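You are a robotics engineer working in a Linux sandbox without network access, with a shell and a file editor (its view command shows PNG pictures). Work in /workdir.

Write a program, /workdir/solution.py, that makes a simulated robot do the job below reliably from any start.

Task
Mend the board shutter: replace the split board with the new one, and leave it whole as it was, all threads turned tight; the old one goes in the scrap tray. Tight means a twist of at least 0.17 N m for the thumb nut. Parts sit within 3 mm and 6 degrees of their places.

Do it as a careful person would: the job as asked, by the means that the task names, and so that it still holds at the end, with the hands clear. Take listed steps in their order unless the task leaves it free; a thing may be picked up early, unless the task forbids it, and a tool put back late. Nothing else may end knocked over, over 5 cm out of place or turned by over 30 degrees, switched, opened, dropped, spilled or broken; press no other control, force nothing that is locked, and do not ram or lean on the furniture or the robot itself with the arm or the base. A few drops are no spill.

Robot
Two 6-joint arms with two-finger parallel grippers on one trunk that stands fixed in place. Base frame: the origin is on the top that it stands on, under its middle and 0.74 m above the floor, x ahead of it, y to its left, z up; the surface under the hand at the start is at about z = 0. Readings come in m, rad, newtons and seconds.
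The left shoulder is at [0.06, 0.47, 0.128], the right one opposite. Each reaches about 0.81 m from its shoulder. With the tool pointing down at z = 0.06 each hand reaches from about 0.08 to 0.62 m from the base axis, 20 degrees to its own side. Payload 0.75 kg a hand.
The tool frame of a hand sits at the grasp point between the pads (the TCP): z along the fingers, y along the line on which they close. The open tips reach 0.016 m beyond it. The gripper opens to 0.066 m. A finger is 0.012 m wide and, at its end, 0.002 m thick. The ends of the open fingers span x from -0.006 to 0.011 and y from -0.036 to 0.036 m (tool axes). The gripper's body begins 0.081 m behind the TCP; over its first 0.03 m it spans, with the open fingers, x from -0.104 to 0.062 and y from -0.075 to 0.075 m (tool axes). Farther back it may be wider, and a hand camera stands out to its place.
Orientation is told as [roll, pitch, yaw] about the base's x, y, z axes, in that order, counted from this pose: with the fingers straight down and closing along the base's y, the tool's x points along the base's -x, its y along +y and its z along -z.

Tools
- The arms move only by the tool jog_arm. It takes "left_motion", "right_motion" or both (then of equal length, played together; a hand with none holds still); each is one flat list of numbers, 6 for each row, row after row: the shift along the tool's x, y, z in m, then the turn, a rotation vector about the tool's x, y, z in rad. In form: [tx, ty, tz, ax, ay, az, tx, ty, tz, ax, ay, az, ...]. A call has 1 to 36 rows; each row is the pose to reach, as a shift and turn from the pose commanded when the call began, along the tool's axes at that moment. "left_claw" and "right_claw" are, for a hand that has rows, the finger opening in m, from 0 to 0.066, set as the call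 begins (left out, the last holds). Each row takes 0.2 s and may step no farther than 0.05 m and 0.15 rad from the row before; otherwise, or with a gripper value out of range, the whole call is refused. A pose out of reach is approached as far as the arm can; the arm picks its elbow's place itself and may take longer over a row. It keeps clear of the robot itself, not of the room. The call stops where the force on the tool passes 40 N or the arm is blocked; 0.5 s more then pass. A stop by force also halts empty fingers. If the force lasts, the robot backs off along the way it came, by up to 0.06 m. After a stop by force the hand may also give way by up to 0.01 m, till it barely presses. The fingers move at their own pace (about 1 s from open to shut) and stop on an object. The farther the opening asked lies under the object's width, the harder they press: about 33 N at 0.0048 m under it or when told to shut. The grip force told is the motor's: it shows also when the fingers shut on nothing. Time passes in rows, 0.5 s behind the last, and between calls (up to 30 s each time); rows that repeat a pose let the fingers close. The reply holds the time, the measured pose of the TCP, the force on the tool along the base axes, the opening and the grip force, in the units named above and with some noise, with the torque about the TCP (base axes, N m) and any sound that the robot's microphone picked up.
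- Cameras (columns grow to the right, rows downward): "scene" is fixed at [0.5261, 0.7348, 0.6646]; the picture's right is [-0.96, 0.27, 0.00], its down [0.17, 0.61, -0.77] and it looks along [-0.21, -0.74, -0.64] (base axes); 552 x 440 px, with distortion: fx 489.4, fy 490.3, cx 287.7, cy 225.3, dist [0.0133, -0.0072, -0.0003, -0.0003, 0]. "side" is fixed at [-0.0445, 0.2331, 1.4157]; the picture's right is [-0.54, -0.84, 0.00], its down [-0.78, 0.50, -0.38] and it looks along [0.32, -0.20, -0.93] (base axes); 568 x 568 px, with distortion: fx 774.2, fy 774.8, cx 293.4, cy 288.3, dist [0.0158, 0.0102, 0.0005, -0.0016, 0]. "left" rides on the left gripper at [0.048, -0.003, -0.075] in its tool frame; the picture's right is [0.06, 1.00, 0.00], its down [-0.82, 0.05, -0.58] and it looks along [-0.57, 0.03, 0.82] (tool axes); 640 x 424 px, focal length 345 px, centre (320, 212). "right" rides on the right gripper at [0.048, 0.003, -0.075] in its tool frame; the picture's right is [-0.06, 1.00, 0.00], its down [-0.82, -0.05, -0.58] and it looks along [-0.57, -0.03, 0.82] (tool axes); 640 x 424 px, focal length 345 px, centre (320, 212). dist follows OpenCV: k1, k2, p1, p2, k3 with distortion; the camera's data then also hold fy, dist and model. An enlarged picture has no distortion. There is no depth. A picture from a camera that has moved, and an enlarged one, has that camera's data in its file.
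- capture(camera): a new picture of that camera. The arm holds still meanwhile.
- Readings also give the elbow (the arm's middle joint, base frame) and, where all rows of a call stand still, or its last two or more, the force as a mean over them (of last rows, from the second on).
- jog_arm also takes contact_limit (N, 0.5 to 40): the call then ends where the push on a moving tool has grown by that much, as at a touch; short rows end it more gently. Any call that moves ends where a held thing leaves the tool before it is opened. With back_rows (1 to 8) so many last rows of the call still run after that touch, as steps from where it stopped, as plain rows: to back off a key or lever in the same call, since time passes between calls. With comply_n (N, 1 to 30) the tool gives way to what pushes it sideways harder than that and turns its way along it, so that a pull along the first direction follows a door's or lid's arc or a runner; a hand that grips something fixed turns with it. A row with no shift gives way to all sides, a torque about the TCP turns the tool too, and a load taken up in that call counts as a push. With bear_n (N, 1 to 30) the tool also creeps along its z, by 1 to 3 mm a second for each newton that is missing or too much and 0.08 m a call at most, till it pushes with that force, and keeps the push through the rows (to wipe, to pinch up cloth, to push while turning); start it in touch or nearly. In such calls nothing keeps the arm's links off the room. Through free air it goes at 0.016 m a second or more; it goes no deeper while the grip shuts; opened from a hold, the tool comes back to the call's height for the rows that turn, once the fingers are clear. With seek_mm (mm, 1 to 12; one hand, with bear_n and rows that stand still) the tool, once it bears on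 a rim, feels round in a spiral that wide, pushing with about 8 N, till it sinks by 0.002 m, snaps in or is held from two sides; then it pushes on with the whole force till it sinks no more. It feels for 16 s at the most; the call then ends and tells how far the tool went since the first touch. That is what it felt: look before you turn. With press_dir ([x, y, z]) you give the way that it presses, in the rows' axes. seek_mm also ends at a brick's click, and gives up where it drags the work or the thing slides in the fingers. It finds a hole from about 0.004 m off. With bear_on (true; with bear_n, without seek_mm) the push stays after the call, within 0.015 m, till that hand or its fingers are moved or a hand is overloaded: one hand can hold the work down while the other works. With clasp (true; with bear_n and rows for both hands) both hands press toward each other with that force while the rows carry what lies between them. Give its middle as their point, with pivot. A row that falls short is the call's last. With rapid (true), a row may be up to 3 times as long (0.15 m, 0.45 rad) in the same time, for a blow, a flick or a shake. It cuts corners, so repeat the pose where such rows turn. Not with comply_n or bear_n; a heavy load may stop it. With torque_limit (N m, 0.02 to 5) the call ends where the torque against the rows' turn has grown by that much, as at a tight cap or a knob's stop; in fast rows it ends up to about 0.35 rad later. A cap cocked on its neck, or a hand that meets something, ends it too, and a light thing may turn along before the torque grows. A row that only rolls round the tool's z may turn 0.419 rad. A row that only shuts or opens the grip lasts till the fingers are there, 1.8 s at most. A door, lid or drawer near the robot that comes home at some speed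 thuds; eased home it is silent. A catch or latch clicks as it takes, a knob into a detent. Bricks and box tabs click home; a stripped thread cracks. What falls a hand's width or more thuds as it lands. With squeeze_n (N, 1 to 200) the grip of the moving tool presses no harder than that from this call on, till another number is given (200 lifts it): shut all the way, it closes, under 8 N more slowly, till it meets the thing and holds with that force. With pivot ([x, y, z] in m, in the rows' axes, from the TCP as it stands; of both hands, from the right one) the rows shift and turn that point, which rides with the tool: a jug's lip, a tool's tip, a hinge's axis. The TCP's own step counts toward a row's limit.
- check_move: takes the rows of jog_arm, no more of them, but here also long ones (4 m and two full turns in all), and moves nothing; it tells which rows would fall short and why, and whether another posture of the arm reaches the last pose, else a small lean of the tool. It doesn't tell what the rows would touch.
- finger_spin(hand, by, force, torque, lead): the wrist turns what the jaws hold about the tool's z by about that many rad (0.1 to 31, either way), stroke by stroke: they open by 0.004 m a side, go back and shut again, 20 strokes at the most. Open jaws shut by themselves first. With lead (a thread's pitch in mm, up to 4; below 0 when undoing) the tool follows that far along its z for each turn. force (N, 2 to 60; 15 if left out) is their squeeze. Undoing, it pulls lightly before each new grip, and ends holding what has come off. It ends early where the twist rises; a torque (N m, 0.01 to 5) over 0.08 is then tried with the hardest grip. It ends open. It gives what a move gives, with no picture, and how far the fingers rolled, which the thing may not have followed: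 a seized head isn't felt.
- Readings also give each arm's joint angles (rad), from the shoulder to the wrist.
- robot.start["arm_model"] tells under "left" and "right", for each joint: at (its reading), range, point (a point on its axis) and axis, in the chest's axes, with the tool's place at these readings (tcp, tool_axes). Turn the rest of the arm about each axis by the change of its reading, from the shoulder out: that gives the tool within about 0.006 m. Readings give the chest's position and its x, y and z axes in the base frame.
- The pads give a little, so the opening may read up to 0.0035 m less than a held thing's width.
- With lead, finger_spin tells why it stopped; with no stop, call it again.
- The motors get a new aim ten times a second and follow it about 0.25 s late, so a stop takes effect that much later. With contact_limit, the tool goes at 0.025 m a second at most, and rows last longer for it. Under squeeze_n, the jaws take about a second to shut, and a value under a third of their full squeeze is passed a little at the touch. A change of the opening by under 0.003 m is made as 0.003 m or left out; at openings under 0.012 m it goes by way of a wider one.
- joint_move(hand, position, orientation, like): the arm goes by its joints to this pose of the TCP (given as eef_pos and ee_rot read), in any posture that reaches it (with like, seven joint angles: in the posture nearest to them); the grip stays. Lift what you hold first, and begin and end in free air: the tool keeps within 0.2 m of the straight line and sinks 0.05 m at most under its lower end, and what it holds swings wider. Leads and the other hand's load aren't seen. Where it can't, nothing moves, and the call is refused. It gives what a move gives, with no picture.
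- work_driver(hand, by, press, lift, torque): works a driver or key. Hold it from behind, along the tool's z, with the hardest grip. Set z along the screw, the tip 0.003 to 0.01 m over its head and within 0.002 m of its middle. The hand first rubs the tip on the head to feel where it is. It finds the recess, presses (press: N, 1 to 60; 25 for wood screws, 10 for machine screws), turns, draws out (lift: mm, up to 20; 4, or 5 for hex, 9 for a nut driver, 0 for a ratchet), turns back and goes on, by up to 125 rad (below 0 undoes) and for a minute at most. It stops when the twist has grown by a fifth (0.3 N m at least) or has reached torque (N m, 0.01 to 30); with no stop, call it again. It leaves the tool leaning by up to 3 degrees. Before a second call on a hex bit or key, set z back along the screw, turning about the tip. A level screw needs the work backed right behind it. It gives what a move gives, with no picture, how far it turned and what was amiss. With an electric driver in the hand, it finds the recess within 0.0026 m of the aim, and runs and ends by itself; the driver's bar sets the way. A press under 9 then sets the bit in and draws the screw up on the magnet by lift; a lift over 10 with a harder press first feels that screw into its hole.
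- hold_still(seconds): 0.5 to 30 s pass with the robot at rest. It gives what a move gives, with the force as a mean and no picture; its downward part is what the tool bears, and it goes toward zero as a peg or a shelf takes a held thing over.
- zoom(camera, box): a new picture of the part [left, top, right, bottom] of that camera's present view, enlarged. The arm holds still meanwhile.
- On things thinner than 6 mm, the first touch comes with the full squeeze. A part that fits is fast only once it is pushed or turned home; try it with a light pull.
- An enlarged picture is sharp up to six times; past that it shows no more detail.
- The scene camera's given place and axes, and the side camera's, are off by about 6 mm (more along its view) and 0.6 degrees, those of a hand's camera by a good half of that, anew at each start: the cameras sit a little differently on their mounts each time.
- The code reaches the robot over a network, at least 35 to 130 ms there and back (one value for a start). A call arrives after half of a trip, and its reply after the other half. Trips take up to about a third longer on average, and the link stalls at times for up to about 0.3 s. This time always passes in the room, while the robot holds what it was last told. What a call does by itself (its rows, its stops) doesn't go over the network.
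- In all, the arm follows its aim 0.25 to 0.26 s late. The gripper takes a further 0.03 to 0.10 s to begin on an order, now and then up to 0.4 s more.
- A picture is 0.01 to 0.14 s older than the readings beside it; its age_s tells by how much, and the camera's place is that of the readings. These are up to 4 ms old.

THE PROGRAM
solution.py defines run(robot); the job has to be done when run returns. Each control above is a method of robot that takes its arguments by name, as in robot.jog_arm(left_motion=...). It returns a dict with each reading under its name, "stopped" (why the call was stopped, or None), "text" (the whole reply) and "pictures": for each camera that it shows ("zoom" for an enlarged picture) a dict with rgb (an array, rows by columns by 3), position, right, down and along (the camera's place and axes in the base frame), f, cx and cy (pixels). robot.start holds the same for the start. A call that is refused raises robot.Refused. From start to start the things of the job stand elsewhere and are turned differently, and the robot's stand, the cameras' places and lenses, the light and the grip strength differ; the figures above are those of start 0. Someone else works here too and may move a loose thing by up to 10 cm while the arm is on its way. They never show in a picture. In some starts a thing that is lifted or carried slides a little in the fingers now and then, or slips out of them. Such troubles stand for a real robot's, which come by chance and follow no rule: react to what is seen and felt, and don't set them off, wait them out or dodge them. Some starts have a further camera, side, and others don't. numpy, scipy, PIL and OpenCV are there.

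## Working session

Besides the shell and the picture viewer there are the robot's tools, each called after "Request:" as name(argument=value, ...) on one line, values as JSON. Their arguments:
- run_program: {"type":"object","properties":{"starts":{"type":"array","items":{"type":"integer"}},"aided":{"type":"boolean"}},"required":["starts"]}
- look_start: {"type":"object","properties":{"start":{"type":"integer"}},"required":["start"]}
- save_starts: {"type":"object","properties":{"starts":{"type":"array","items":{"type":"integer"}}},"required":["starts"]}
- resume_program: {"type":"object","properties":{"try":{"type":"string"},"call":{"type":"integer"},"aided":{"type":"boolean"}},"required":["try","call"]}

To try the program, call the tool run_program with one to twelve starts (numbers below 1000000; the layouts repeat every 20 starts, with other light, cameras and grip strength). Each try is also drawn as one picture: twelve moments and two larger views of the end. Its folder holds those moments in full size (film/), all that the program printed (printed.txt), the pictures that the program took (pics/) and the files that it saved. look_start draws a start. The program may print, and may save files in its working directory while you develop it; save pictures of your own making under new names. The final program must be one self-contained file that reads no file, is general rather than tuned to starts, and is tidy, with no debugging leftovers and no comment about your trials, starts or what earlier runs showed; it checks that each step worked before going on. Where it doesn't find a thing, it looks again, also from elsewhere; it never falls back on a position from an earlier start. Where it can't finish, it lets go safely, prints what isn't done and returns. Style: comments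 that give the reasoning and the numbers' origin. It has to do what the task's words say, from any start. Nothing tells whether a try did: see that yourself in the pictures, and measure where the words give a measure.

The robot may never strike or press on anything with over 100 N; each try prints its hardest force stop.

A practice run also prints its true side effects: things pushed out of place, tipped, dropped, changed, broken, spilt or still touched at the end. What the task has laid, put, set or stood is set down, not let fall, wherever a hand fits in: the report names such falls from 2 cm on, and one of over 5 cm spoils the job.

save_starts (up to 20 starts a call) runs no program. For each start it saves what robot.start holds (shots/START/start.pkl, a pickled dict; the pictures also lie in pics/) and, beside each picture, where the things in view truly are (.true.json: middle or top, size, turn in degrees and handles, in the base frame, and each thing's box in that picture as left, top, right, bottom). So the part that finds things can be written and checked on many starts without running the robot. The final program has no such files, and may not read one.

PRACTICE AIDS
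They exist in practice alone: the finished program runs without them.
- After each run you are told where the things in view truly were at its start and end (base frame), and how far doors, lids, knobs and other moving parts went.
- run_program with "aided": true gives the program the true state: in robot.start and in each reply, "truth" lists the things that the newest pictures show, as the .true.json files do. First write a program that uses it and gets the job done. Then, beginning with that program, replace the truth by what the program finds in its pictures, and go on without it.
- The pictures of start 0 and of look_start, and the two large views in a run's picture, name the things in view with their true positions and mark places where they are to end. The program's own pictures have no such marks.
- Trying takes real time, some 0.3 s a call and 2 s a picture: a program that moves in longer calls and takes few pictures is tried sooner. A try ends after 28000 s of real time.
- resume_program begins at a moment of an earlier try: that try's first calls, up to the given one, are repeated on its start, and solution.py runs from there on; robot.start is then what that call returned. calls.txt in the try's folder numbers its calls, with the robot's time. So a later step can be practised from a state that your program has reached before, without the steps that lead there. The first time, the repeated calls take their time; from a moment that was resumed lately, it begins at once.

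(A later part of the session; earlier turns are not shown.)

View /workdir/v/m.png

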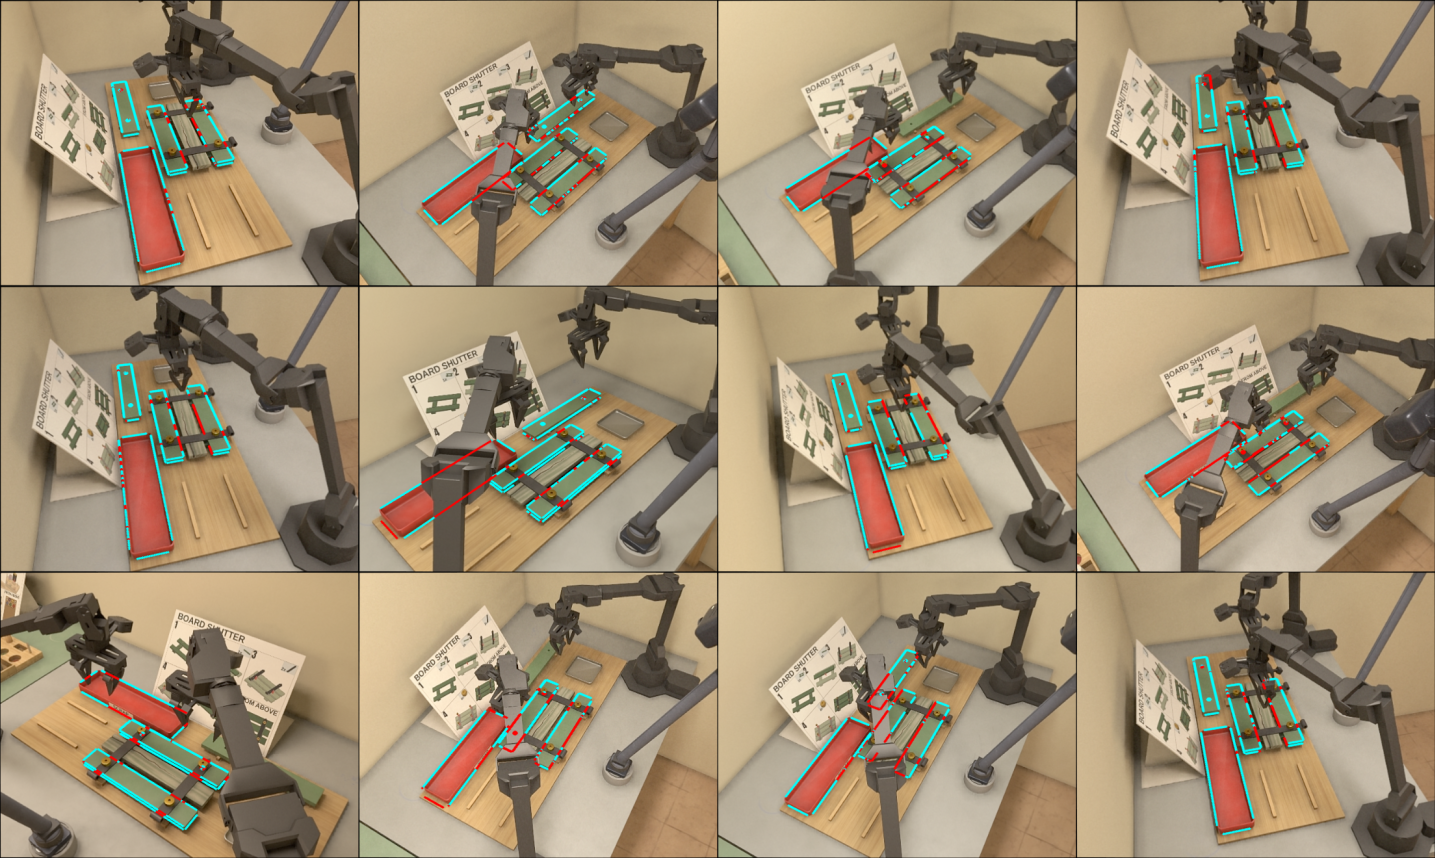

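```bash
cd /workdir; ls; ls dev runs; wc -l dev/*.py; cat build.py dev/geom.py dev/vision.py
```

```text
build.py
ck
dev
mont.py
pics
runs
shots
solution.py
start0
v
dev:
arm.py
base0.py
e1.py
fingerfit.py
geom.py
kinfit0.py
link_dev.py
posefit0.py
shapes.py
tools.py
view0.py
vision.py
x2.py
x3.py
x4.py
x5.py
x_common.py

runs:
002_start0
003_start0
003_start6
004_start0
005_start0
005_start1
005_start3
005_start5
006_start0
007_start0
008_start0
009_start0
010_start0
011_start0
  270 dev/arm.py
   31 dev/base0.py
   28 dev/e1.py
   71 dev/fingerfit.py
   63 dev/geom.py
   44 dev/kinfit0.py
   13 dev/link_dev.py
   51 dev/posefit0.py
  107 dev/shapes.py
   30 dev/tools.py
   14 dev/view0.py
  274 dev/vision.py
   29 dev/x2.py
   21 dev/x3.py
   52 dev/x4.py
   37 dev/x5.py
   63 dev/x_common.py
 1198 total
import sys,re
out=''
for m in sys.argv[1:]:
    t=open(f'dev/{m}.py').read()
    out+=re.sub(r'^from dev\..*\n','',t,flags=re.M)
open('solution.py','w').write(out)
compile(out,'solution.py','exec')
import numpy as np
import cv2
from scipy.spatial.transform import Rotation

MM = 0.001
DEG = np.pi / 180
DOWN = np.diag([-1.0, 1.0, -1.0])  # tool axes with the fingers straight down, closing along y


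# ---------------------------------------------------------------- rigid poses (4 x 4 matrices)

def pose(p=(0, 0, 0), R=None):
    T = np.eye(4)
    T[:3, 3] = p
    if R is not None:
        T[:3, :3] = R
    return T


def rot(w):
    return Rotation.from_rotvec(np.array(w, float)).as_matrix()


def rotvec(R):
    return Rotation.from_matrix(R).as_rotvec()


def flat(x, y, z=0.0, yaw=0.0):
    return pose((x, y, z), rot((0, 0, yaw)))


def inv(T):
    return pose(-T[:3, :3].T @ T[:3, 3], T[:3, :3].T)


def apply(T, X):
    return np.asarray(X, float) @ T[:3, :3].T + T[:3, 3]


def nudge(v):
    """The pose of a six-number step: shift, then rotation vector."""
    return pose(v[:3], rot(v[3:]))


def step_of(T):
    return np.r_[T[:3, 3], rotvec(T[:3, :3])]


def yaw_of(T):
    return np.arctan2(T[1, 0], T[0, 0])


def tilt_of(T):
    return np.arccos(min(1.0, abs(T[2, 2])))


def unit(v):
    v = np.asarray(v, float)
    return v / np.maximum(np.linalg.norm(v, axis=-1, keepdims=True), 1e-12)


def wrap(a, period=2 * np.pi):
    return (a + period / 2) % period - period / 2
from dev.geom import *


# ---------------------------------------------------------------- pictures and edges

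def greenness(c):
    return (c[..., 1] - c[..., 0]) / (c[..., 1] + c[..., 0] + 12)


def blueness(c):
    return (c[..., 2] + 3) / (c.sum(-1) + 9)


def brightness(c):
    return np.log(c.sum(-1) / 3 + 12)


def goldness(c):
    return (c[..., 0] - c[..., 2]) / (c[..., 0] + c[..., 2] + 20)


# For each kind of edge: colour measures, one of which falls from the inside to the outside by at least so much
# (a negative number: it rises). Only differences across an edge are used, so a colour cast drops out.
KINDS = {
    'green': [(greenness, 0.05)],
    'paint': [(greenness, 0.05), (brightness, 0.15)],
    'red': [(greenness, -0.12)],
    'bright': [(brightness, 0.12)],
    'pale': [(brightness, 0.05)],
    'dark': [(brightness, -0.2)],
    'rim': [(brightness, -0.15), (brightness, 0.15)],
    'gold': [(goldness, 0.1)],
    'iron': [(blueness, 0.025), (brightness, -0.25)],
    'steel': [(blueness, 0.03)],
    'worn': [(greenness, 0.04), (brightness, 0.2)],
}


def contrast(kind, inside, outside):
    """The step between two colours, in units of the least that counts as an edge of this kind."""
    return np.max([(measure(inside) - measure(outside)) / least for measure, least in KINDS[kind]], 0)


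class View:
    """One picture, freed of distortion, and where its camera stood."""

    def __init__(self, pic, camera):
        self.camera = camera
        self.f = pic['f']
        self.c = np.array([pic['cx'], pic['cy']]) - 0.5  # pixel centres lie on whole numbers here
        self.img = pic['rgb'].astype(np.float32)
        self.h, self.w = self.img.shape[:2]
        if pic.get('dist') is not None:
            K = [np.array([[self.f, 0, self.c[0]], [0, fy, self.c[1]], [0, 0, 1]]) for fy in (pic.get('fy', self.f), self.f)]
            self.img = cv2.undistort(self.img, K[0], np.array(pic['dist'], float), None, K[1])
        self.free = np.ones((self.h, self.w), bool)

    def project(self, Y):
        return Y[..., :2] / np.maximum(Y[..., 2:], 1e-3) * self.f + self.c

    def sees(self, Y, margin=4):
        uv = self.project(Y)
        ok = (Y[..., 2] > 0.02) & (uv > margin).all(-1) & (uv < (self.w - 1 - margin, self.h - 1 - margin)).all(-1)
        ij = np.where(ok[..., None], np.rint(uv), 0).astype(int)
        return ok & self.free[ij[..., 1], ij[..., 0]]

    def sample(self, uv):
        grid = uv.reshape(len(uv), -1, 2).astype(np.float32)
        out = cv2.remap(self.img, grid, None, cv2.INTER_LINEAR, borderMode=cv2.BORDER_REPLICATE)
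        return out.reshape(uv.shape[:-1] + (3,))

    def find_edges(self, uv, normal, kinds, reach):
        """Along each normal, the offset in pixels of the nearest good edge of its kind, and whether there is one."""
        n = len(uv)
        s = np.arange(-np.ceil(reach) - 4, np.ceil(reach) + 4.01, 0.5)
        side = np.c_[-normal[:, 1], normal[:, 0]]
        across = uv[:, None] + s[:, None] * normal[:, None]
        colour = self.sample(across[:, :, None] + np.arange(-2, 3)[:, None] * side[:, None, None]).mean(2)
        fall = np.zeros((n, len(s)))
        for kind in set(kinds):
            c = colour[kinds == kind]
            fall[kinds == kind, 4:-4] = contrast(kind, c[:, :-8], c[:, 8:])
        slope = np.zeros((n, len(s)))
        slope[:, 2:-2] = np.linalg.norm(colour[:, 4:] - colour[:, :-4], axis=2)
        peak = (slope >= np.roll(slope, 1, 1)) & (slope > np.roll(slope, -1, 1)) & (slope > 4) & (np.abs(s) <= reach)
        score = np.where(peak & (fall > 1), np.minimum(fall, 2.5) * np.exp(-(s / reach) ** 2), 0)
        k = np.clip(score.argmax(1), 4, len(s) - 5)
        i = np.arange(n)
        a, b, c = slope[i, k - 1], slope[i, k], slope[i, k + 1]
        fine = 0.25 * (a - c) / np.minimum(a - 2 * b + c, -1e-6)
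        return s[k] + np.clip(fine, -0.5, 0.5), score.max(1) > 0


class Edges:
    """Points on a thing's edges: place, direction along the edge, a direction out of the thing, kind and weight."""

    def __init__(self):
        self.rows = []

    def add(self, X, along, out, kind, sigma):
        """One edge. Its points share most of their error (sigma, in m), so together they count as few."""
        self.rows.append((X, np.broadcast_to(along, X.shape), np.broadcast_to(out, X.shape),
                          np.full(len(X), kind, 'U8'), np.full(len(X), sigma), np.full(len(X), len(self.rows))))

    def line(self, a, b, out, kind, sigma, gap=0.004):
        a, b = np.asarray(a, float), np.asarray(b, float)
        n = max(int(np.linalg.norm(b - a) / gap), 2)
        self.add(a + (b - a) * ((np.arange(n) + 0.5) / n)[:, None], unit(b - a), out, kind, sigma)

    def arc(self, centre, r, kind, sigma, middle=0.0, half=np.pi, n=16):
        a = middle + half * (2 * (np.arange(n) + 0.5) / n - 1)
        out = np.c_[np.cos(a), np.sin(a), 0 * a]
        self.add(np.asarray(centre) + r * out, np.c_[-out[:, 1], out[:, 0], 0 * a], out, kind, sigma)

    def slab(self, eye, f, lo, hi, kind, sigma, bevel, corner=0.003, creases=False):
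        """A box seen from above: its top edges against the background or, where a side shows, that side's foot."""
        for axis in (0, 1):
            for sign, at in ((-1, lo[axis]), (1, hi[axis])):
                out = np.eye(3)[axis] * sign
                a, b = np.array(lo, float), np.array(hi, float)
                a[axis] = b[axis] = at
                a[1 - axis] += corner
                b[1 - axis] -= corner
                front, height = (eye[axis] - at) * sign, eye[2] - hi[2]
                # A rounded edge shows its outline a little inside the sharp corner.
                slant = np.arctan2(abs(front), abs(height))
                inset = bevel * (1 - 1 / (np.cos(slant) + np.sin(slant)))
                side_px = f * (hi[2] - lo[2]) * front / (front ** 2 + height ** 2)
                if side_px < 0.5:
                    shift = inset * (out + [0, 0, 1])
                    self.line([*a[:2], hi[2]] - shift, [*b[:2], hi[2]] - shift, out, kind, sigma)
                else:
                    shift = inset * (out - [0, 0, 1])
                    blurred = 2 if side_px > 4 else 6
                    self.line([*a[:2], lo[2]] - shift, [*b[:2], lo[2]] - shift, out, kind, blurred * sigma)
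                    if creases and side_px > 4:
                        shift = 0.3 * bevel * (out + [0, 0, 1])
                        self.line([*a[:2], hi[2]] - shift, [*b[:2], hi[2]] - shift, out, 'bright', 2 * sigma)


def outline(shape, eye, f):
    edges = Edges()
    shape.outline(edges, eye, f)
    return [np.concatenate(column) for column in zip(*edges.rows)]


def blocked(eye, X, lo, hi):
    """Whether the box lo..hi lies between each point X and the eye."""
    d = eye - X
    d = np.where(np.abs(d) < 1e-9, 1e-9, d)
    t0, t1 = (np.asarray(lo) - X) / d, (np.asarray(hi) - X) / d
    return np.maximum(np.minimum(t0, t1).max(1), 0) < np.minimum(np.maximum(t0, t1).min(1), 1)


class Fit:
    """A shape's pose, the information (inverse covariance) of a step in its own axes, and how many of the edge
    points that ought to show were found: their count and their share."""

    def __init__(self, T, info, count, share):
        self.T, self.info, self.count, self.share = T, info, count, share

    @property
    def merit(self):
        return self.count * self.share ** 2


def match(view, T, shape, screens, reach):
    """Pair the shape's visible edge points, at pose T, with edges in the picture."""
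    M = inv(view.camera) @ T
    eye = inv(M)[:3, 3]
    X, along, out, kinds, sigma, group = outline(shape, eye, view.f)
    Y = apply(M, X)
    ok = view.sees(Y)
    for S, boxes in [(np.eye(4), shape.covers)] + [(inv(s.T) @ T, s.shape.boxes) for s in screens]:
        for lo, hi in boxes:
            ok &= ~blocked(apply(S, eye), apply(S, X), lo, hi)
    X, along, out, kinds, sigma, group, Y = (a[ok] for a in (X, along, out, kinds, sigma, group, Y))
    if len(X) < 6:
        return None
    uv = view.project(Y)
    t = unit(view.project(apply(M, X + 1e-4 * along)) - uv)
    normal = np.c_[t[:, 1], -t[:, 0]]
    normal *= np.sign(((view.project(apply(M, X + 1e-4 * out)) - uv) * normal).sum(1))[:, None]
    d, found = view.find_edges(uv, normal, kinds, reach)
    # An edge is good to 0.3 px plus its model's error, and counts as three independent points at most.
    px = np.hypot(0.3, sigma * view.f / Y[:, 2])
    crowd = np.maximum(np.bincount(group)[group] / 3, 1)
    return X, uv + d[:, None] * normal, normal, found, px, crowd


def fit(view, shape, T, prior, screens=(), reach=8, home=None):
    """Refine a shape's pose T by its edges, looking reach pixels far at first. prior is the information of a step
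    from home (T, if left out); screens are things that may hide it."""
    home = T if home is None else home
    reaches = [r for r in (40, 25, 15, 8, 4) if r <= reach] + [2.5, 2.5]
    for reach in reaches:
        pairs = match(view, T, shape, screens, reach)
        if pairs is None:
            return Fit(home, np.zeros((6, 6)), 0, 0.0)
        X, target, normal, found, px, crowd = pairs
        for _ in range(4):
            M = inv(view.camera) @ T
            Y = apply(M, X)
            r = ((view.project(Y) - target) * normal).sum(1)
            g = view.f / Y[:, 2:] * np.c_[normal, -(normal * Y[:, :2]).sum(1) / Y[:, 2]] @ M[:3, :3]
            J = np.c_[g, np.cross(X, g)]
            scale = np.maximum(px, reach / 4)
            w = found / (1 + (r / (1.5 * scale)) ** 2) ** 2 / (scale ** 2 * crowd)
            info = J.T @ (J * w[:, None])
            T = T @ nudge(-np.linalg.solve(info + prior, J.T @ (w * r) + prior @ step_of(inv(home) @ T)))
    good = found & (np.abs(r) < np.maximum(1.2, 2 * px))
    result = Fit(T, info, int(good.sum()), good.mean())
    result.debug = (view.project(apply(inv(view.camera) @ T, X)), target, good, r)  # dev
    return result


def search(view, shape, centre, radius, most=4):
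    """The likeliest poses of a shape that lies level at the centre's height, within radius of it. The picture is
    laid flat on the plane of the shape's top, and the outline is slid and turned over it."""
    size = max(np.hypot(*np.abs(box).max(0)[:2]) for box in shape.boxes)
    cell = max(min(size / 12, 0.003), radius / 120)
    plane = centre[2] + shape.top
    n, pad = int(radius / cell), int(1.5 * size / cell) + 8
    ticks = np.arange(-n - pad, n + pad + 1) * cell
    ground = np.stack(np.meshgrid(centre[0] + ticks, centre[1] + ticks, [plane], indexing='ij'), -1)[:, :, 0]
    Y = apply(inv(view.camera), ground)
    colour = cv2.GaussianBlur(view.sample(view.project(Y)), (3, 3), 0.6)
    seen = cv2.erode(np.uint8(view.sees(Y)), np.ones((5, 5))) > 0
    responses = {}

    def response(kind, k):
        # How much each cell looks like an edge that faces way k of 16; what is hidden counts as a weak maybe.
        if (kind, k) not in responses:
            d = np.rint(1.6 * np.array([np.cos(k * np.pi / 8), np.sin(k * np.pi / 8)])).astype(int)
            step = contrast(kind, np.roll(colour, d, (0, 1)), np.roll(colour, -d, (0, 1)))
            step = cv2.dilate(np.float32(np.clip(step / 2, -0.5, 1)), np.ones((2, 2)))
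            responses[kind, k] = np.where(seen, step, np.float32(0.2))
        return responses[kind, k]

    yaws = np.arange(0, shape.period, 1.5 * cell / size) if shape.period else [0.0]
    best, best_yaw = np.full((2 * n + 1,) * 2, -1.0), np.zeros((2 * n + 1,) * 2)
    eye = view.camera[:3, 3]
    for yaw in yaws:
        T = flat(*centre, yaw)
        X, _, out, kinds = outline(shape, apply(inv(T), eye), 1e-3 if shape.period else view.f)[:4]
        X, out = apply(T, X), out @ T[:3, :3].T
        X = eye + (X - eye) * (plane - eye[2]) / (X[:, 2:] - eye[2])
        offsets = np.clip(np.rint((X - centre)[:, :2] / cell).astype(int) + pad, 0, 2 * pad)
        ways = np.rint(np.arctan2(out[:, 1], out[:, 0]) * 8 / np.pi).astype(int) % 16
        some = range(0, len(X), len(X) // 90 + 1)
        score = np.zeros(best.shape, np.float32)
        for i in some:
            a, b = offsets[i]
            score += response(kinds[i], ways[i])[a:a + 2 * n + 1, b:b + 2 * n + 1]
        score /= len(some)
        best_yaw[score > best] = yaw
        best = np.maximum(best, score)
    peaks = np.argwhere((best >= cv2.dilate(best, np.ones((7, 7)))) & (best > 0.25))
    peaks = sorted(peaks, key=lambda p: -best[tuple(p)])[:most]
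    return [flat(*(centre + np.r_[(p - n) * cell, 0]), best_yaw[tuple(p)]) for p in peaks]


def spread(*sigmas):
    """The information matrix of independent errors of these sizes."""
    return np.diag(1 / np.array(sigmas, float) ** 2)


def adjoint(T):
    """Carries a step in the axes of T into the axes that T is given in."""
    R, p = T[:3, :3], T[:3, 3]
    A = np.zeros((6, 6))
    A[:3, :3] = A[3:, 3:] = R
    A[:3, 3:] = np.cross(p, R.T).T
    return A
```

```bash
cd /workdir; cat dev/shapes.py dev/arm.py
```

```text
from dev.vision import *


# ---------------------------------------------------------------- the parts
# Sizes are those of the real parts. Each part's origin lies on its underside. The job's frame is the shutter's:
# origin on the table under its middle, y along the boards. A shape tells its outline, boxes that hide what lies
# behind it, covers (boxes that hide its own outline), its top's height and the turn after which it looks the same.

JIG_TOP, LEDGE_TOP, BOARD_TOP, STRAP_TOP, STUD_TOP = 0.012, 0.030, 0.044, 0.048, 0.059
STUD_X, STUD_Y = 0.071, 0.105  # studs at (+-x, +-y), dowels and the boards' holes at (0, +-y)


def box(x, y, z, margin=0.0):
    """A box from three ranges; a single number is a range about zero."""
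    ranges = np.array([(-r, r) if np.isscalar(r) else r for r in (x, y, z)], float)
    return ranges.T + np.outer((-1, 1), (margin, margin, 0))


class Frame:
    """The two sound boards, which stay on the ledges."""
    top, period = BOARD_TOP, np.pi
    boxes = [box((x - 0.0275, x + 0.0275), 0.17, (LEDGE_TOP, BOARD_TOP)) for x in (-STUD_X, STUD_X)]
    covers = [box((x - 0.026, x + 0.026), 0.168, (0.031, 0.043)) for x in (-STUD_X, STUD_X)]
    covers += [box(0.0435, (y - 0.026, y + 0.026), (0.02, 0.032)) for y in (-STUD_Y, STUD_Y)]

    def outline(self, edges, eye, f):
        for lo, hi in self.boxes:
            edges.slab(eye, f, lo, hi, 'green', 0.0001, 0.001, creases=True)


class Board:
    top, period, width = 0.014, np.pi, 0.055
    boxes, covers = [box(0.0275, 0.17, (0.0005, 0.0145), 0.001)], ()

    def __init__(self, kind):
        self.kind = kind

    def outline(self, edges, eye, f):
        edges.slab(eye, f, (-0.0275, -0.17, 0), (0.0275, 0.17, self.top), self.kind, 0.00015, 0.001)
        for y in (-STUD_Y, STUD_Y):
            edges.arc((0, y, self.top), 0.005, 'dark', 0.0001, n=12)


class Strap:
    """The origin lies midway between the holes, x runs from the barrel to the arrow head."""
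    top, period, width = 0.004, 2 * np.pi, 0.030
    boxes = [box((-0.128, 0.106), 0.017, (0.0005, 0.005), 0.001), box((-0.128, -0.11), 0.015, (0.0005, 0.018), 0.001)]
    covers = [box((-0.127, -0.111), 0.014, (0.005, 0.017))]

    def outline(self, edges, eye, f):
        for s in (-1, 1):
            for a, b in (((-0.108, 0.015), (0.082, 0.015)), ((0.090, 0.0155), (0.104, 0.002))):
                a, b = np.multiply((a, b), (1, s))
                out = np.r_[unit(((a - b)[1] * s, (b - a)[0] * s)), 0]
                z = 0 if (eye[:2] - a) @ out[:2] > 0 else self.top
                edges.line((*a, z), (*b, z), out, 'iron', 0.0001 if z else 0.0003)
        # The barrel's far side, where the line of sight grazes it.
        sight = unit(np.array((-0.119 - eye[0], 0, 0.009 - eye[2])))
        out = np.array((sight[2], 0, -sight[0]))
        graze = np.array((-0.119, 0, 0.009)) + 0.009 * out
        edges.line(graze - (0, 0.013, 0), graze + (0, 0.013, 0), out, 'iron', 0.0004)
        for x in (-STUD_X, STUD_X):
            edges.arc((x, 0, self.top), 0.0038, 'rim', 0.0002, n=10)


class Nut:
    top, period, width = 0.016, 0, 0.0235
    boxes, covers = [box(0.0125, 0.0125, (0.0005, 0.016), 0.001)], ()

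    def outline(self, edges, eye, f):
        toward = np.arctan2(eye[1], eye[0])
        half = np.arccos(min(0.0122 / max(np.hypot(eye[0], eye[1]), 1e-6), 1))  # of the wall that faces the eye
        edges.arc((0, 0, 0.0153), 0.0122, 'gold', 0.00015, toward + np.pi, np.pi - half, 24)
        if half > 0.3:
            edges.arc((0, 0, 0.004), 0.0122, 'gold', 0.0004, toward, half, 12)
        edges.arc((0, 0, self.top), 0.0031, 'dark', 0.00005, n=12)


class Tray:
    top, period, floor = 0.030, np.pi, 0.004
    boxes, covers = [box(0.05, 0.1925, (0, 0.03))], ()

    def outline(self, edges, eye, f):
        edges.slab(eye, f, *self.boxes[0], 'red', 0.001, 0.003, 0.012)


class Dish:
    top, period = 0.014, np.pi / 2
    boxes, covers = [box(0.06, 0.06, (0, 0.014))], ()

    def outline(self, edges, eye, f):
        edges.slab(eye, f, (-0.06, -0.06, 0.006), (0.06, 0.06, self.top), 'steel', 0.001, 0.001, 0.012)


class Rests:
    """The two sticks on the jig that are meant for the straps."""
    top, period = 0.008, np.pi
    boxes, covers = [box((x - 0.005, x + 0.005), 0.08, (0, 0.008)) for x in (-0.06, 0.06)], ()

    def outline(self, edges, eye, f):
        for lo, hi in self.boxes:
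            edges.slab(eye, 0, lo, hi, 'pale', 0.0005, 0, 0.001)


class Thing:
    def __init__(self, name, shape, T):
        self.name, self.shape, self.T = name, shape, T
from dev.vision import *


# ---------------------------------------------------------------- the hand and its camera

# Corners of one finger in tool axes, y counted from its inner face; measured in the hand cameras' pictures.
TIP_NEAR, TIP_FAR, TIP_OUTER = (0.00835, 0, 0.016), (-0.00155, 0, 0.016), (0.00835, 0.002, 0.016)
ROOT_FAR, ROOT_OUTER = (-0.0213, 0.0054, -0.04), (0.01975, 0.02586, -0.04)
FINGER_HULLS = (
    (TIP_NEAR, TIP_FAR, TIP_OUTER, ROOT_FAR, ROOT_OUTER, (-0.0266, 0.0068, -0.055), (-0.03, 0.05, -0.055)),
    (ROOT_OUTER, (0.01975, 0.008, -0.04), (0.01975, 0.07, -0.04), (-0.03, 0.07, -0.04), (-0.03, 0.02, -0.04)))
TIP = 0.016  # the tips' reach beyond the TCP
OPEN = 0.066


def finger_points(points, gap, sign):
    return (np.array(points, float) + (0, gap / 2, 0)) * (1, sign, 1)


class Fingers:
    """The fingers' outline as the hand's own camera sees it, in tool axes."""
    covers = ()

    def __init__(self, gap):
        self.gap = gap

    def outline(self, edges, eye, f):
        for sign in (-1, 1):
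            for a, b, t0, t1, out in ((ROOT_OUTER, TIP_OUTER, 0.3, 0.97, (1, 0, 0)),
                                      (TIP_NEAR, TIP_FAR, 0.15, 0.85, (0, -1, 0)),
                                      (TIP_FAR, ROOT_FAR, 0.03, 0.8, (0, -1, 0))):
                a, b = finger_points((a, b), self.gap, sign)
                edges.line(a + t0 * (b - a), a + t1 * (b - a), np.multiply(out, (1, sign, 1)), 'dark', 0.0, 0.002)


class Chain:
    """The arm's six turning joints as robot.start tells them."""

    def __init__(self, model, chest):
        self.moving = [i for i, axis in enumerate(model['axis']) if np.linalg.norm(axis) > 0.5]
        self.at = np.array(model['at'])[self.moving]
        self.range = np.array(model['range'])[self.moving]
        self.point = apply(chest, np.array(model['point'])[self.moving])
        self.axis = unit(np.array(model['axis'])[self.moving] @ chest[:3, :3].T)
        self.tool = chest @ pose(model['tcp'], Rotation.from_matrix(np.array(model['tool_axes']).T).as_matrix())
        self.spin = np.sign(self.axis[5] @ self.tool[:3, 2])  # the two arms' last joints count opposite ways

    def forward(self, q):
        """The tool's pose and each joint's point and axis."""
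        turns = Rotation.from_rotvec(self.axis * (q - self.at)[:, None]).as_matrix()
        T, points, axes = np.eye(4), [], []
        for p, a, R in zip(self.point, self.axis, turns):
            points.append(apply(T, p))
            axes.append(T[:3, :3] @ a)
            T = T @ pose(p - R @ p, R)
        return T @ self.tool, np.array(points), np.array(axes)

    def jacobian(self, q):
        """The tool's step, in its own axes, for a turn of each joint."""
        T, points, axes = self.forward(q)
        return np.c_[np.cross(axes, T[:3, 3] - points) @ T[:3, :3], axes @ T[:3, :3]].T

    def load(self, q):
        """The weight's torque on each joint, with rough masses (kg) for the links of such an arm."""
        T, points, axes = self.forward(q)
        middles = np.r_[(points[1:5] + points[2:6]) / 2, [apply(T, (0, 0, -0.1))]]
        weights = np.outer((0.8, 0.35, 0.4, 0.2, 0.6), (0, 0, -9.8))
        return np.array([axes[j] @ np.cross(middles[max(j - 1, 0):] - points[j], weights[max(j - 1, 0):]).sum(0)
                         for j in range(6)])


class Arm:
    """One arm. All poses are true ones in the job's frame: the gap between reading and truth is modelled as joint
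    offsets, sag under weight, a shift of the arm's foot and one of the tool, and is learnt from pictures."""

    ERROR_SIZE = np.r_[[0.04] * 6, 1e-5, 0.002, 0.005, 0.012, 0.012, 1e-5, [0.004] * 3, [0.008] * 3, [0.0004] * 3, [0.003] * 3]
    BAND = np.array([2.5, 7, 5, 1, 1, 1.5]) * 1e-3  # rad by which friction lets each joint rest off its aim

    def __init__(self, link, side):
        self.link, self.side = link, side
        start = link.last
        chest = pose(start['chest position'], np.array(start['chest axes']).T)
        self.chain = Chain(start['arm_model'][side], chest)
        self.sign = 1 if side == 'left' else -1
        # The camera's mount as the robot's description gives it; find_mount refines it.
        self.mount = pose((0.0479, -0.003 * self.sign, -0.0747),
                          rot((0, 0, -0.0597 * self.sign)) @ rot((0, -0.6129, 0)) @ rot((0, 0, np.pi / 2)))
        self.base = np.eye(4)
        self.error = np.zeros(24)
        self.cov = np.diag(self.ERROR_SIZE ** 2)
        self.fixed_at = None
        self.lead = np.zeros(6)
        self.band = self.BAND

    def reading(self, name):
        return self.link.last[self.side + '_' + name]

    @property
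    def q(self):
        return np.array(self.reading('joint angles'))[self.chain.moving]

    @property
    def gap(self):
        return self.reading('finger_gap')

    @property
    def force(self):
        return self.base[:3, :3] @ self.reading('wrist_force')

    def read_pose(self):
        return pose(self.reading('eef_pos'), Rotation.from_euler('xyz', self.reading('ee_rot')).as_matrix() @ DOWN)

    def model(self, q, error=None):
        """The tool's true pose at joint readings q."""
        e = self.error if error is None else error
        bent = self.chain.forward(q + e[:6] + e[6:12] * self.chain.load(q))[0]
        return self.base @ nudge(e[12:18]) @ bent @ nudge(e[18:24])

    def where(self):
        return self.model(self.q)

    def solve(self, H, q):
        """Joint readings near q at which the tool truly is at H, or None."""
        for _ in range(40):
            miss = step_of(inv(self.model(q)) @ H)
            if np.abs(miss).max() < 2e-5:
                inside = (q > self.chain.range[:, 0] + 0.02) & (q < self.chain.range[:, 1] - 0.02)
                return q if inside.all() else None
            J = self.chain.jacobian(q)
            turn = np.linalg.solve(J.T @ J + 1e-5 * np.eye(6), J.T @ miss)
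            q = q + turn * min(1, 0.3 / np.abs(turn).max())
        return None

    # ---- seeing

    def look(self, box=None):
        """A picture from this hand, with the fingers masked; box picks a part to enlarge."""
        if box is None:
            view = View(self.link.call('capture', camera=self.side)['pictures'][self.side])
        else:
            view = View(self.link.call('zoom', camera=self.side, box=[int(b) for b in box])['pictures']['zoom'])
        self.mask_fingers(view)
        return view

    def mask_fingers(self, view):
        hidden = np.zeros((view.h, view.w), np.uint8)
        for sign in (-1, 1):
            for hull in FINGER_HULLS:
                uv = view.project(apply(inv(self.mount), finger_points(hull, self.gap, sign)))
                cv2.fillConvexPoly(hidden, cv2.convexHull(np.int32(uv)), 1)
        view.fingers = hidden > 0
        view.free = cv2.dilate(hidden, np.ones((11, 11), np.uint8)) == 0

    def find_mount(self, view):
        """Fit the camera's mount to the fingers' outline. The mount is off by some 3 mm and 0.3 degrees."""
        view.free[:] = True
        A = adjoint(inv(self.mount))
        prior = A.T @ spread(*[0.003] * 3, *[0.005] * 3) @ A
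        home = inv(self.mount)
        tries = [fit(view, home @ pose(shift), Fingers(self.gap), prior, reaches=(20, 12, 6, 3, 2.5), home=home)
                 for shift in [(0, 0, 0)] + [(x, y, 0) for x in (-0.004, 0.004) for y in (-0.004, 0.004)]]
        best = max(tries, key=lambda f: f.count)
        if best.share > 0.6:
            self.mount = inv(best.T)
        self.mask_fingers(view)
        return best

    def camera(self):
        return self.where() @ self.mount

    def tool_cov(self):
        """How unsure the tool's true pose is just now (a step in tool axes), and its change with the error model."""
        q = self.q
        here = inv(self.model(q))
        J = np.array([step_of(here @ self.model(q, self.error + d)) for d in np.eye(24) * 1e-5]).T / 1e-5
        return J @ self.cov @ J.T, J

    def encoder_cov(self):
        """The encoders count in steps of 1.5 mrad, which is 0.44 mrad rms."""
        J = self.chain.jacobian(self.q)
        return J @ J.T * 0.0005 ** 2

    def drift(self):
        """Let the model give a little as the hand travels: it isn't exact, and the work may have shifted."""
        H = self.where()
        way = 0.0 if self.fixed_at is None else np.linalg.norm(step_of(inv(self.fixed_at) @ H) * (1, 1, 1, .1, .1, .1))
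        A = adjoint(inv(self.base) @ pose(H[:3, 3]))
        size = np.r_[[0.0001 + 0.003 * way] * 3, [0.0004 + 0.01 * way] * 3]
        self.cov[12:18, 12:18] += A @ np.diag(size ** 2) @ A.T
        self.fixed_at = H

    def learn(self, H, info):
        """Take in that the tool truly is at H, known as well as info tells (a Kalman step, iterated)."""
        before = self.error.copy()
        L = np.linalg.cholesky(info + 1e-3 * np.eye(6)).T
        noise = np.eye(6) + L @ self.encoder_cov() @ L.T
        for _ in range(3):
            J = L @ self.tool_cov()[1]
            gain = self.cov @ J.T @ np.linalg.inv(J @ self.cov @ J.T + noise)
            self.error = before + gain @ (L @ step_of(inv(self.where()) @ H) + J @ (self.error - before))
        self.cov = self.cov - gain @ J @ self.cov
        self.cov = (self.cov + self.cov.T) / 2

    # ---- moving

    def jog(self, path, claw=None, touching=False, **options):
        """Play a path of joint aims. Rows count from the last aim, which leads the readings only while the hand
        presses on something; in free air every move ends with the aim amid the friction's dead band."""
        first = inv(self.chain.forward(self.q + self.lead)[0])
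        rows = [float(v) for q in path for v in step_of(first @ self.chain.forward(q)[0])]
        if claw is not None:
            options[self.side + '_claw'] = float(claw)
        reply = self.link.call('jog_arm', **{self.side + '_motion': rows}, **options)
        self.lead = path[-1] - self.q if touching and not reply['stopped'] else np.zeros(6)
        return reply

    def drive(self, goals, **options):
        """Go through these joint readings, each joint's aim led by its friction; the last row lets that lead go."""
        path, last, way = [], self.q, np.zeros(6)
        for q in goals:
            turned = np.abs(q - last) > 0.001
            way = np.where(turned, np.sign(q - last), way)
            last = np.where(turned, q, last)
            path.append(q + way * self.band)
        return self.jog(path + [path[-1]] * 2 + [goals[-1]], **options)

    def line(self, H, stride):
        """Joint readings along the straight way to H, in steps of stride."""
        start, q = self.model(self.q), self.q
        step = step_of(inv(start) @ H)
        n = int(max(np.linalg.norm(step[:3]) / stride, np.linalg.norm(step[3:]) / 0.11)) + 1
        goals = []
        for i in range(n):
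            q = self.solve(start @ nudge(step * (i + 1) / n), q)
            if q is None:
                return None
            goals.append(q)
        return goals

    def move(self, H, stride=0.035, **options):
        return self.drive(self.line(H, stride), **options)

    def settle(self, H, allow=(0.0005, 0.0005, 0.001, 0.012, 0.012, 0.006), tries=6):
        """Bring the tool to H within allow (shift and turn in the job's axes)."""
        for k in range(tries):
            q = self.q
            here = self.model(q)
            A = np.kron(np.eye(2), here[:3, :3]) / np.array(allow)[:, None]
            miss = A @ step_of(inv(here) @ H)
            if np.abs(miss).max() < 1:
                return True
            J = A @ self.chain.jacobian(q)
            turn = np.linalg.solve(J.T @ J + np.eye(6) / 0.01 ** 2, J.T @ miss)
            way = np.clip(turn / 0.001, -1, 1)
            self.jog([q + turn + way * self.band] * 2 + [q + turn])
        return False

    @property
    def twist(self):
        """The last joint's angle, counted about the tool's z: the way that tightens is positive."""
        return self.q[5] * self.chain.spin

    def roll(self, twist, claw=None, stride=0.41, **options):
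        """Set the fingers, then turn the last joint alone to this twist."""
        q, angle = self.q + self.lead, (twist - self.twist) * self.chain.spin
        n = int(abs(angle) / stride) + 1
        return self.jog([q + (0, 0, 0, 0, 0, angle * i / n) for i in range(claw is None, n + 1)], claw, **options)

    def grip(self, claw, **options):
        return self.jog([self.q + self.lead], claw, **options)
```

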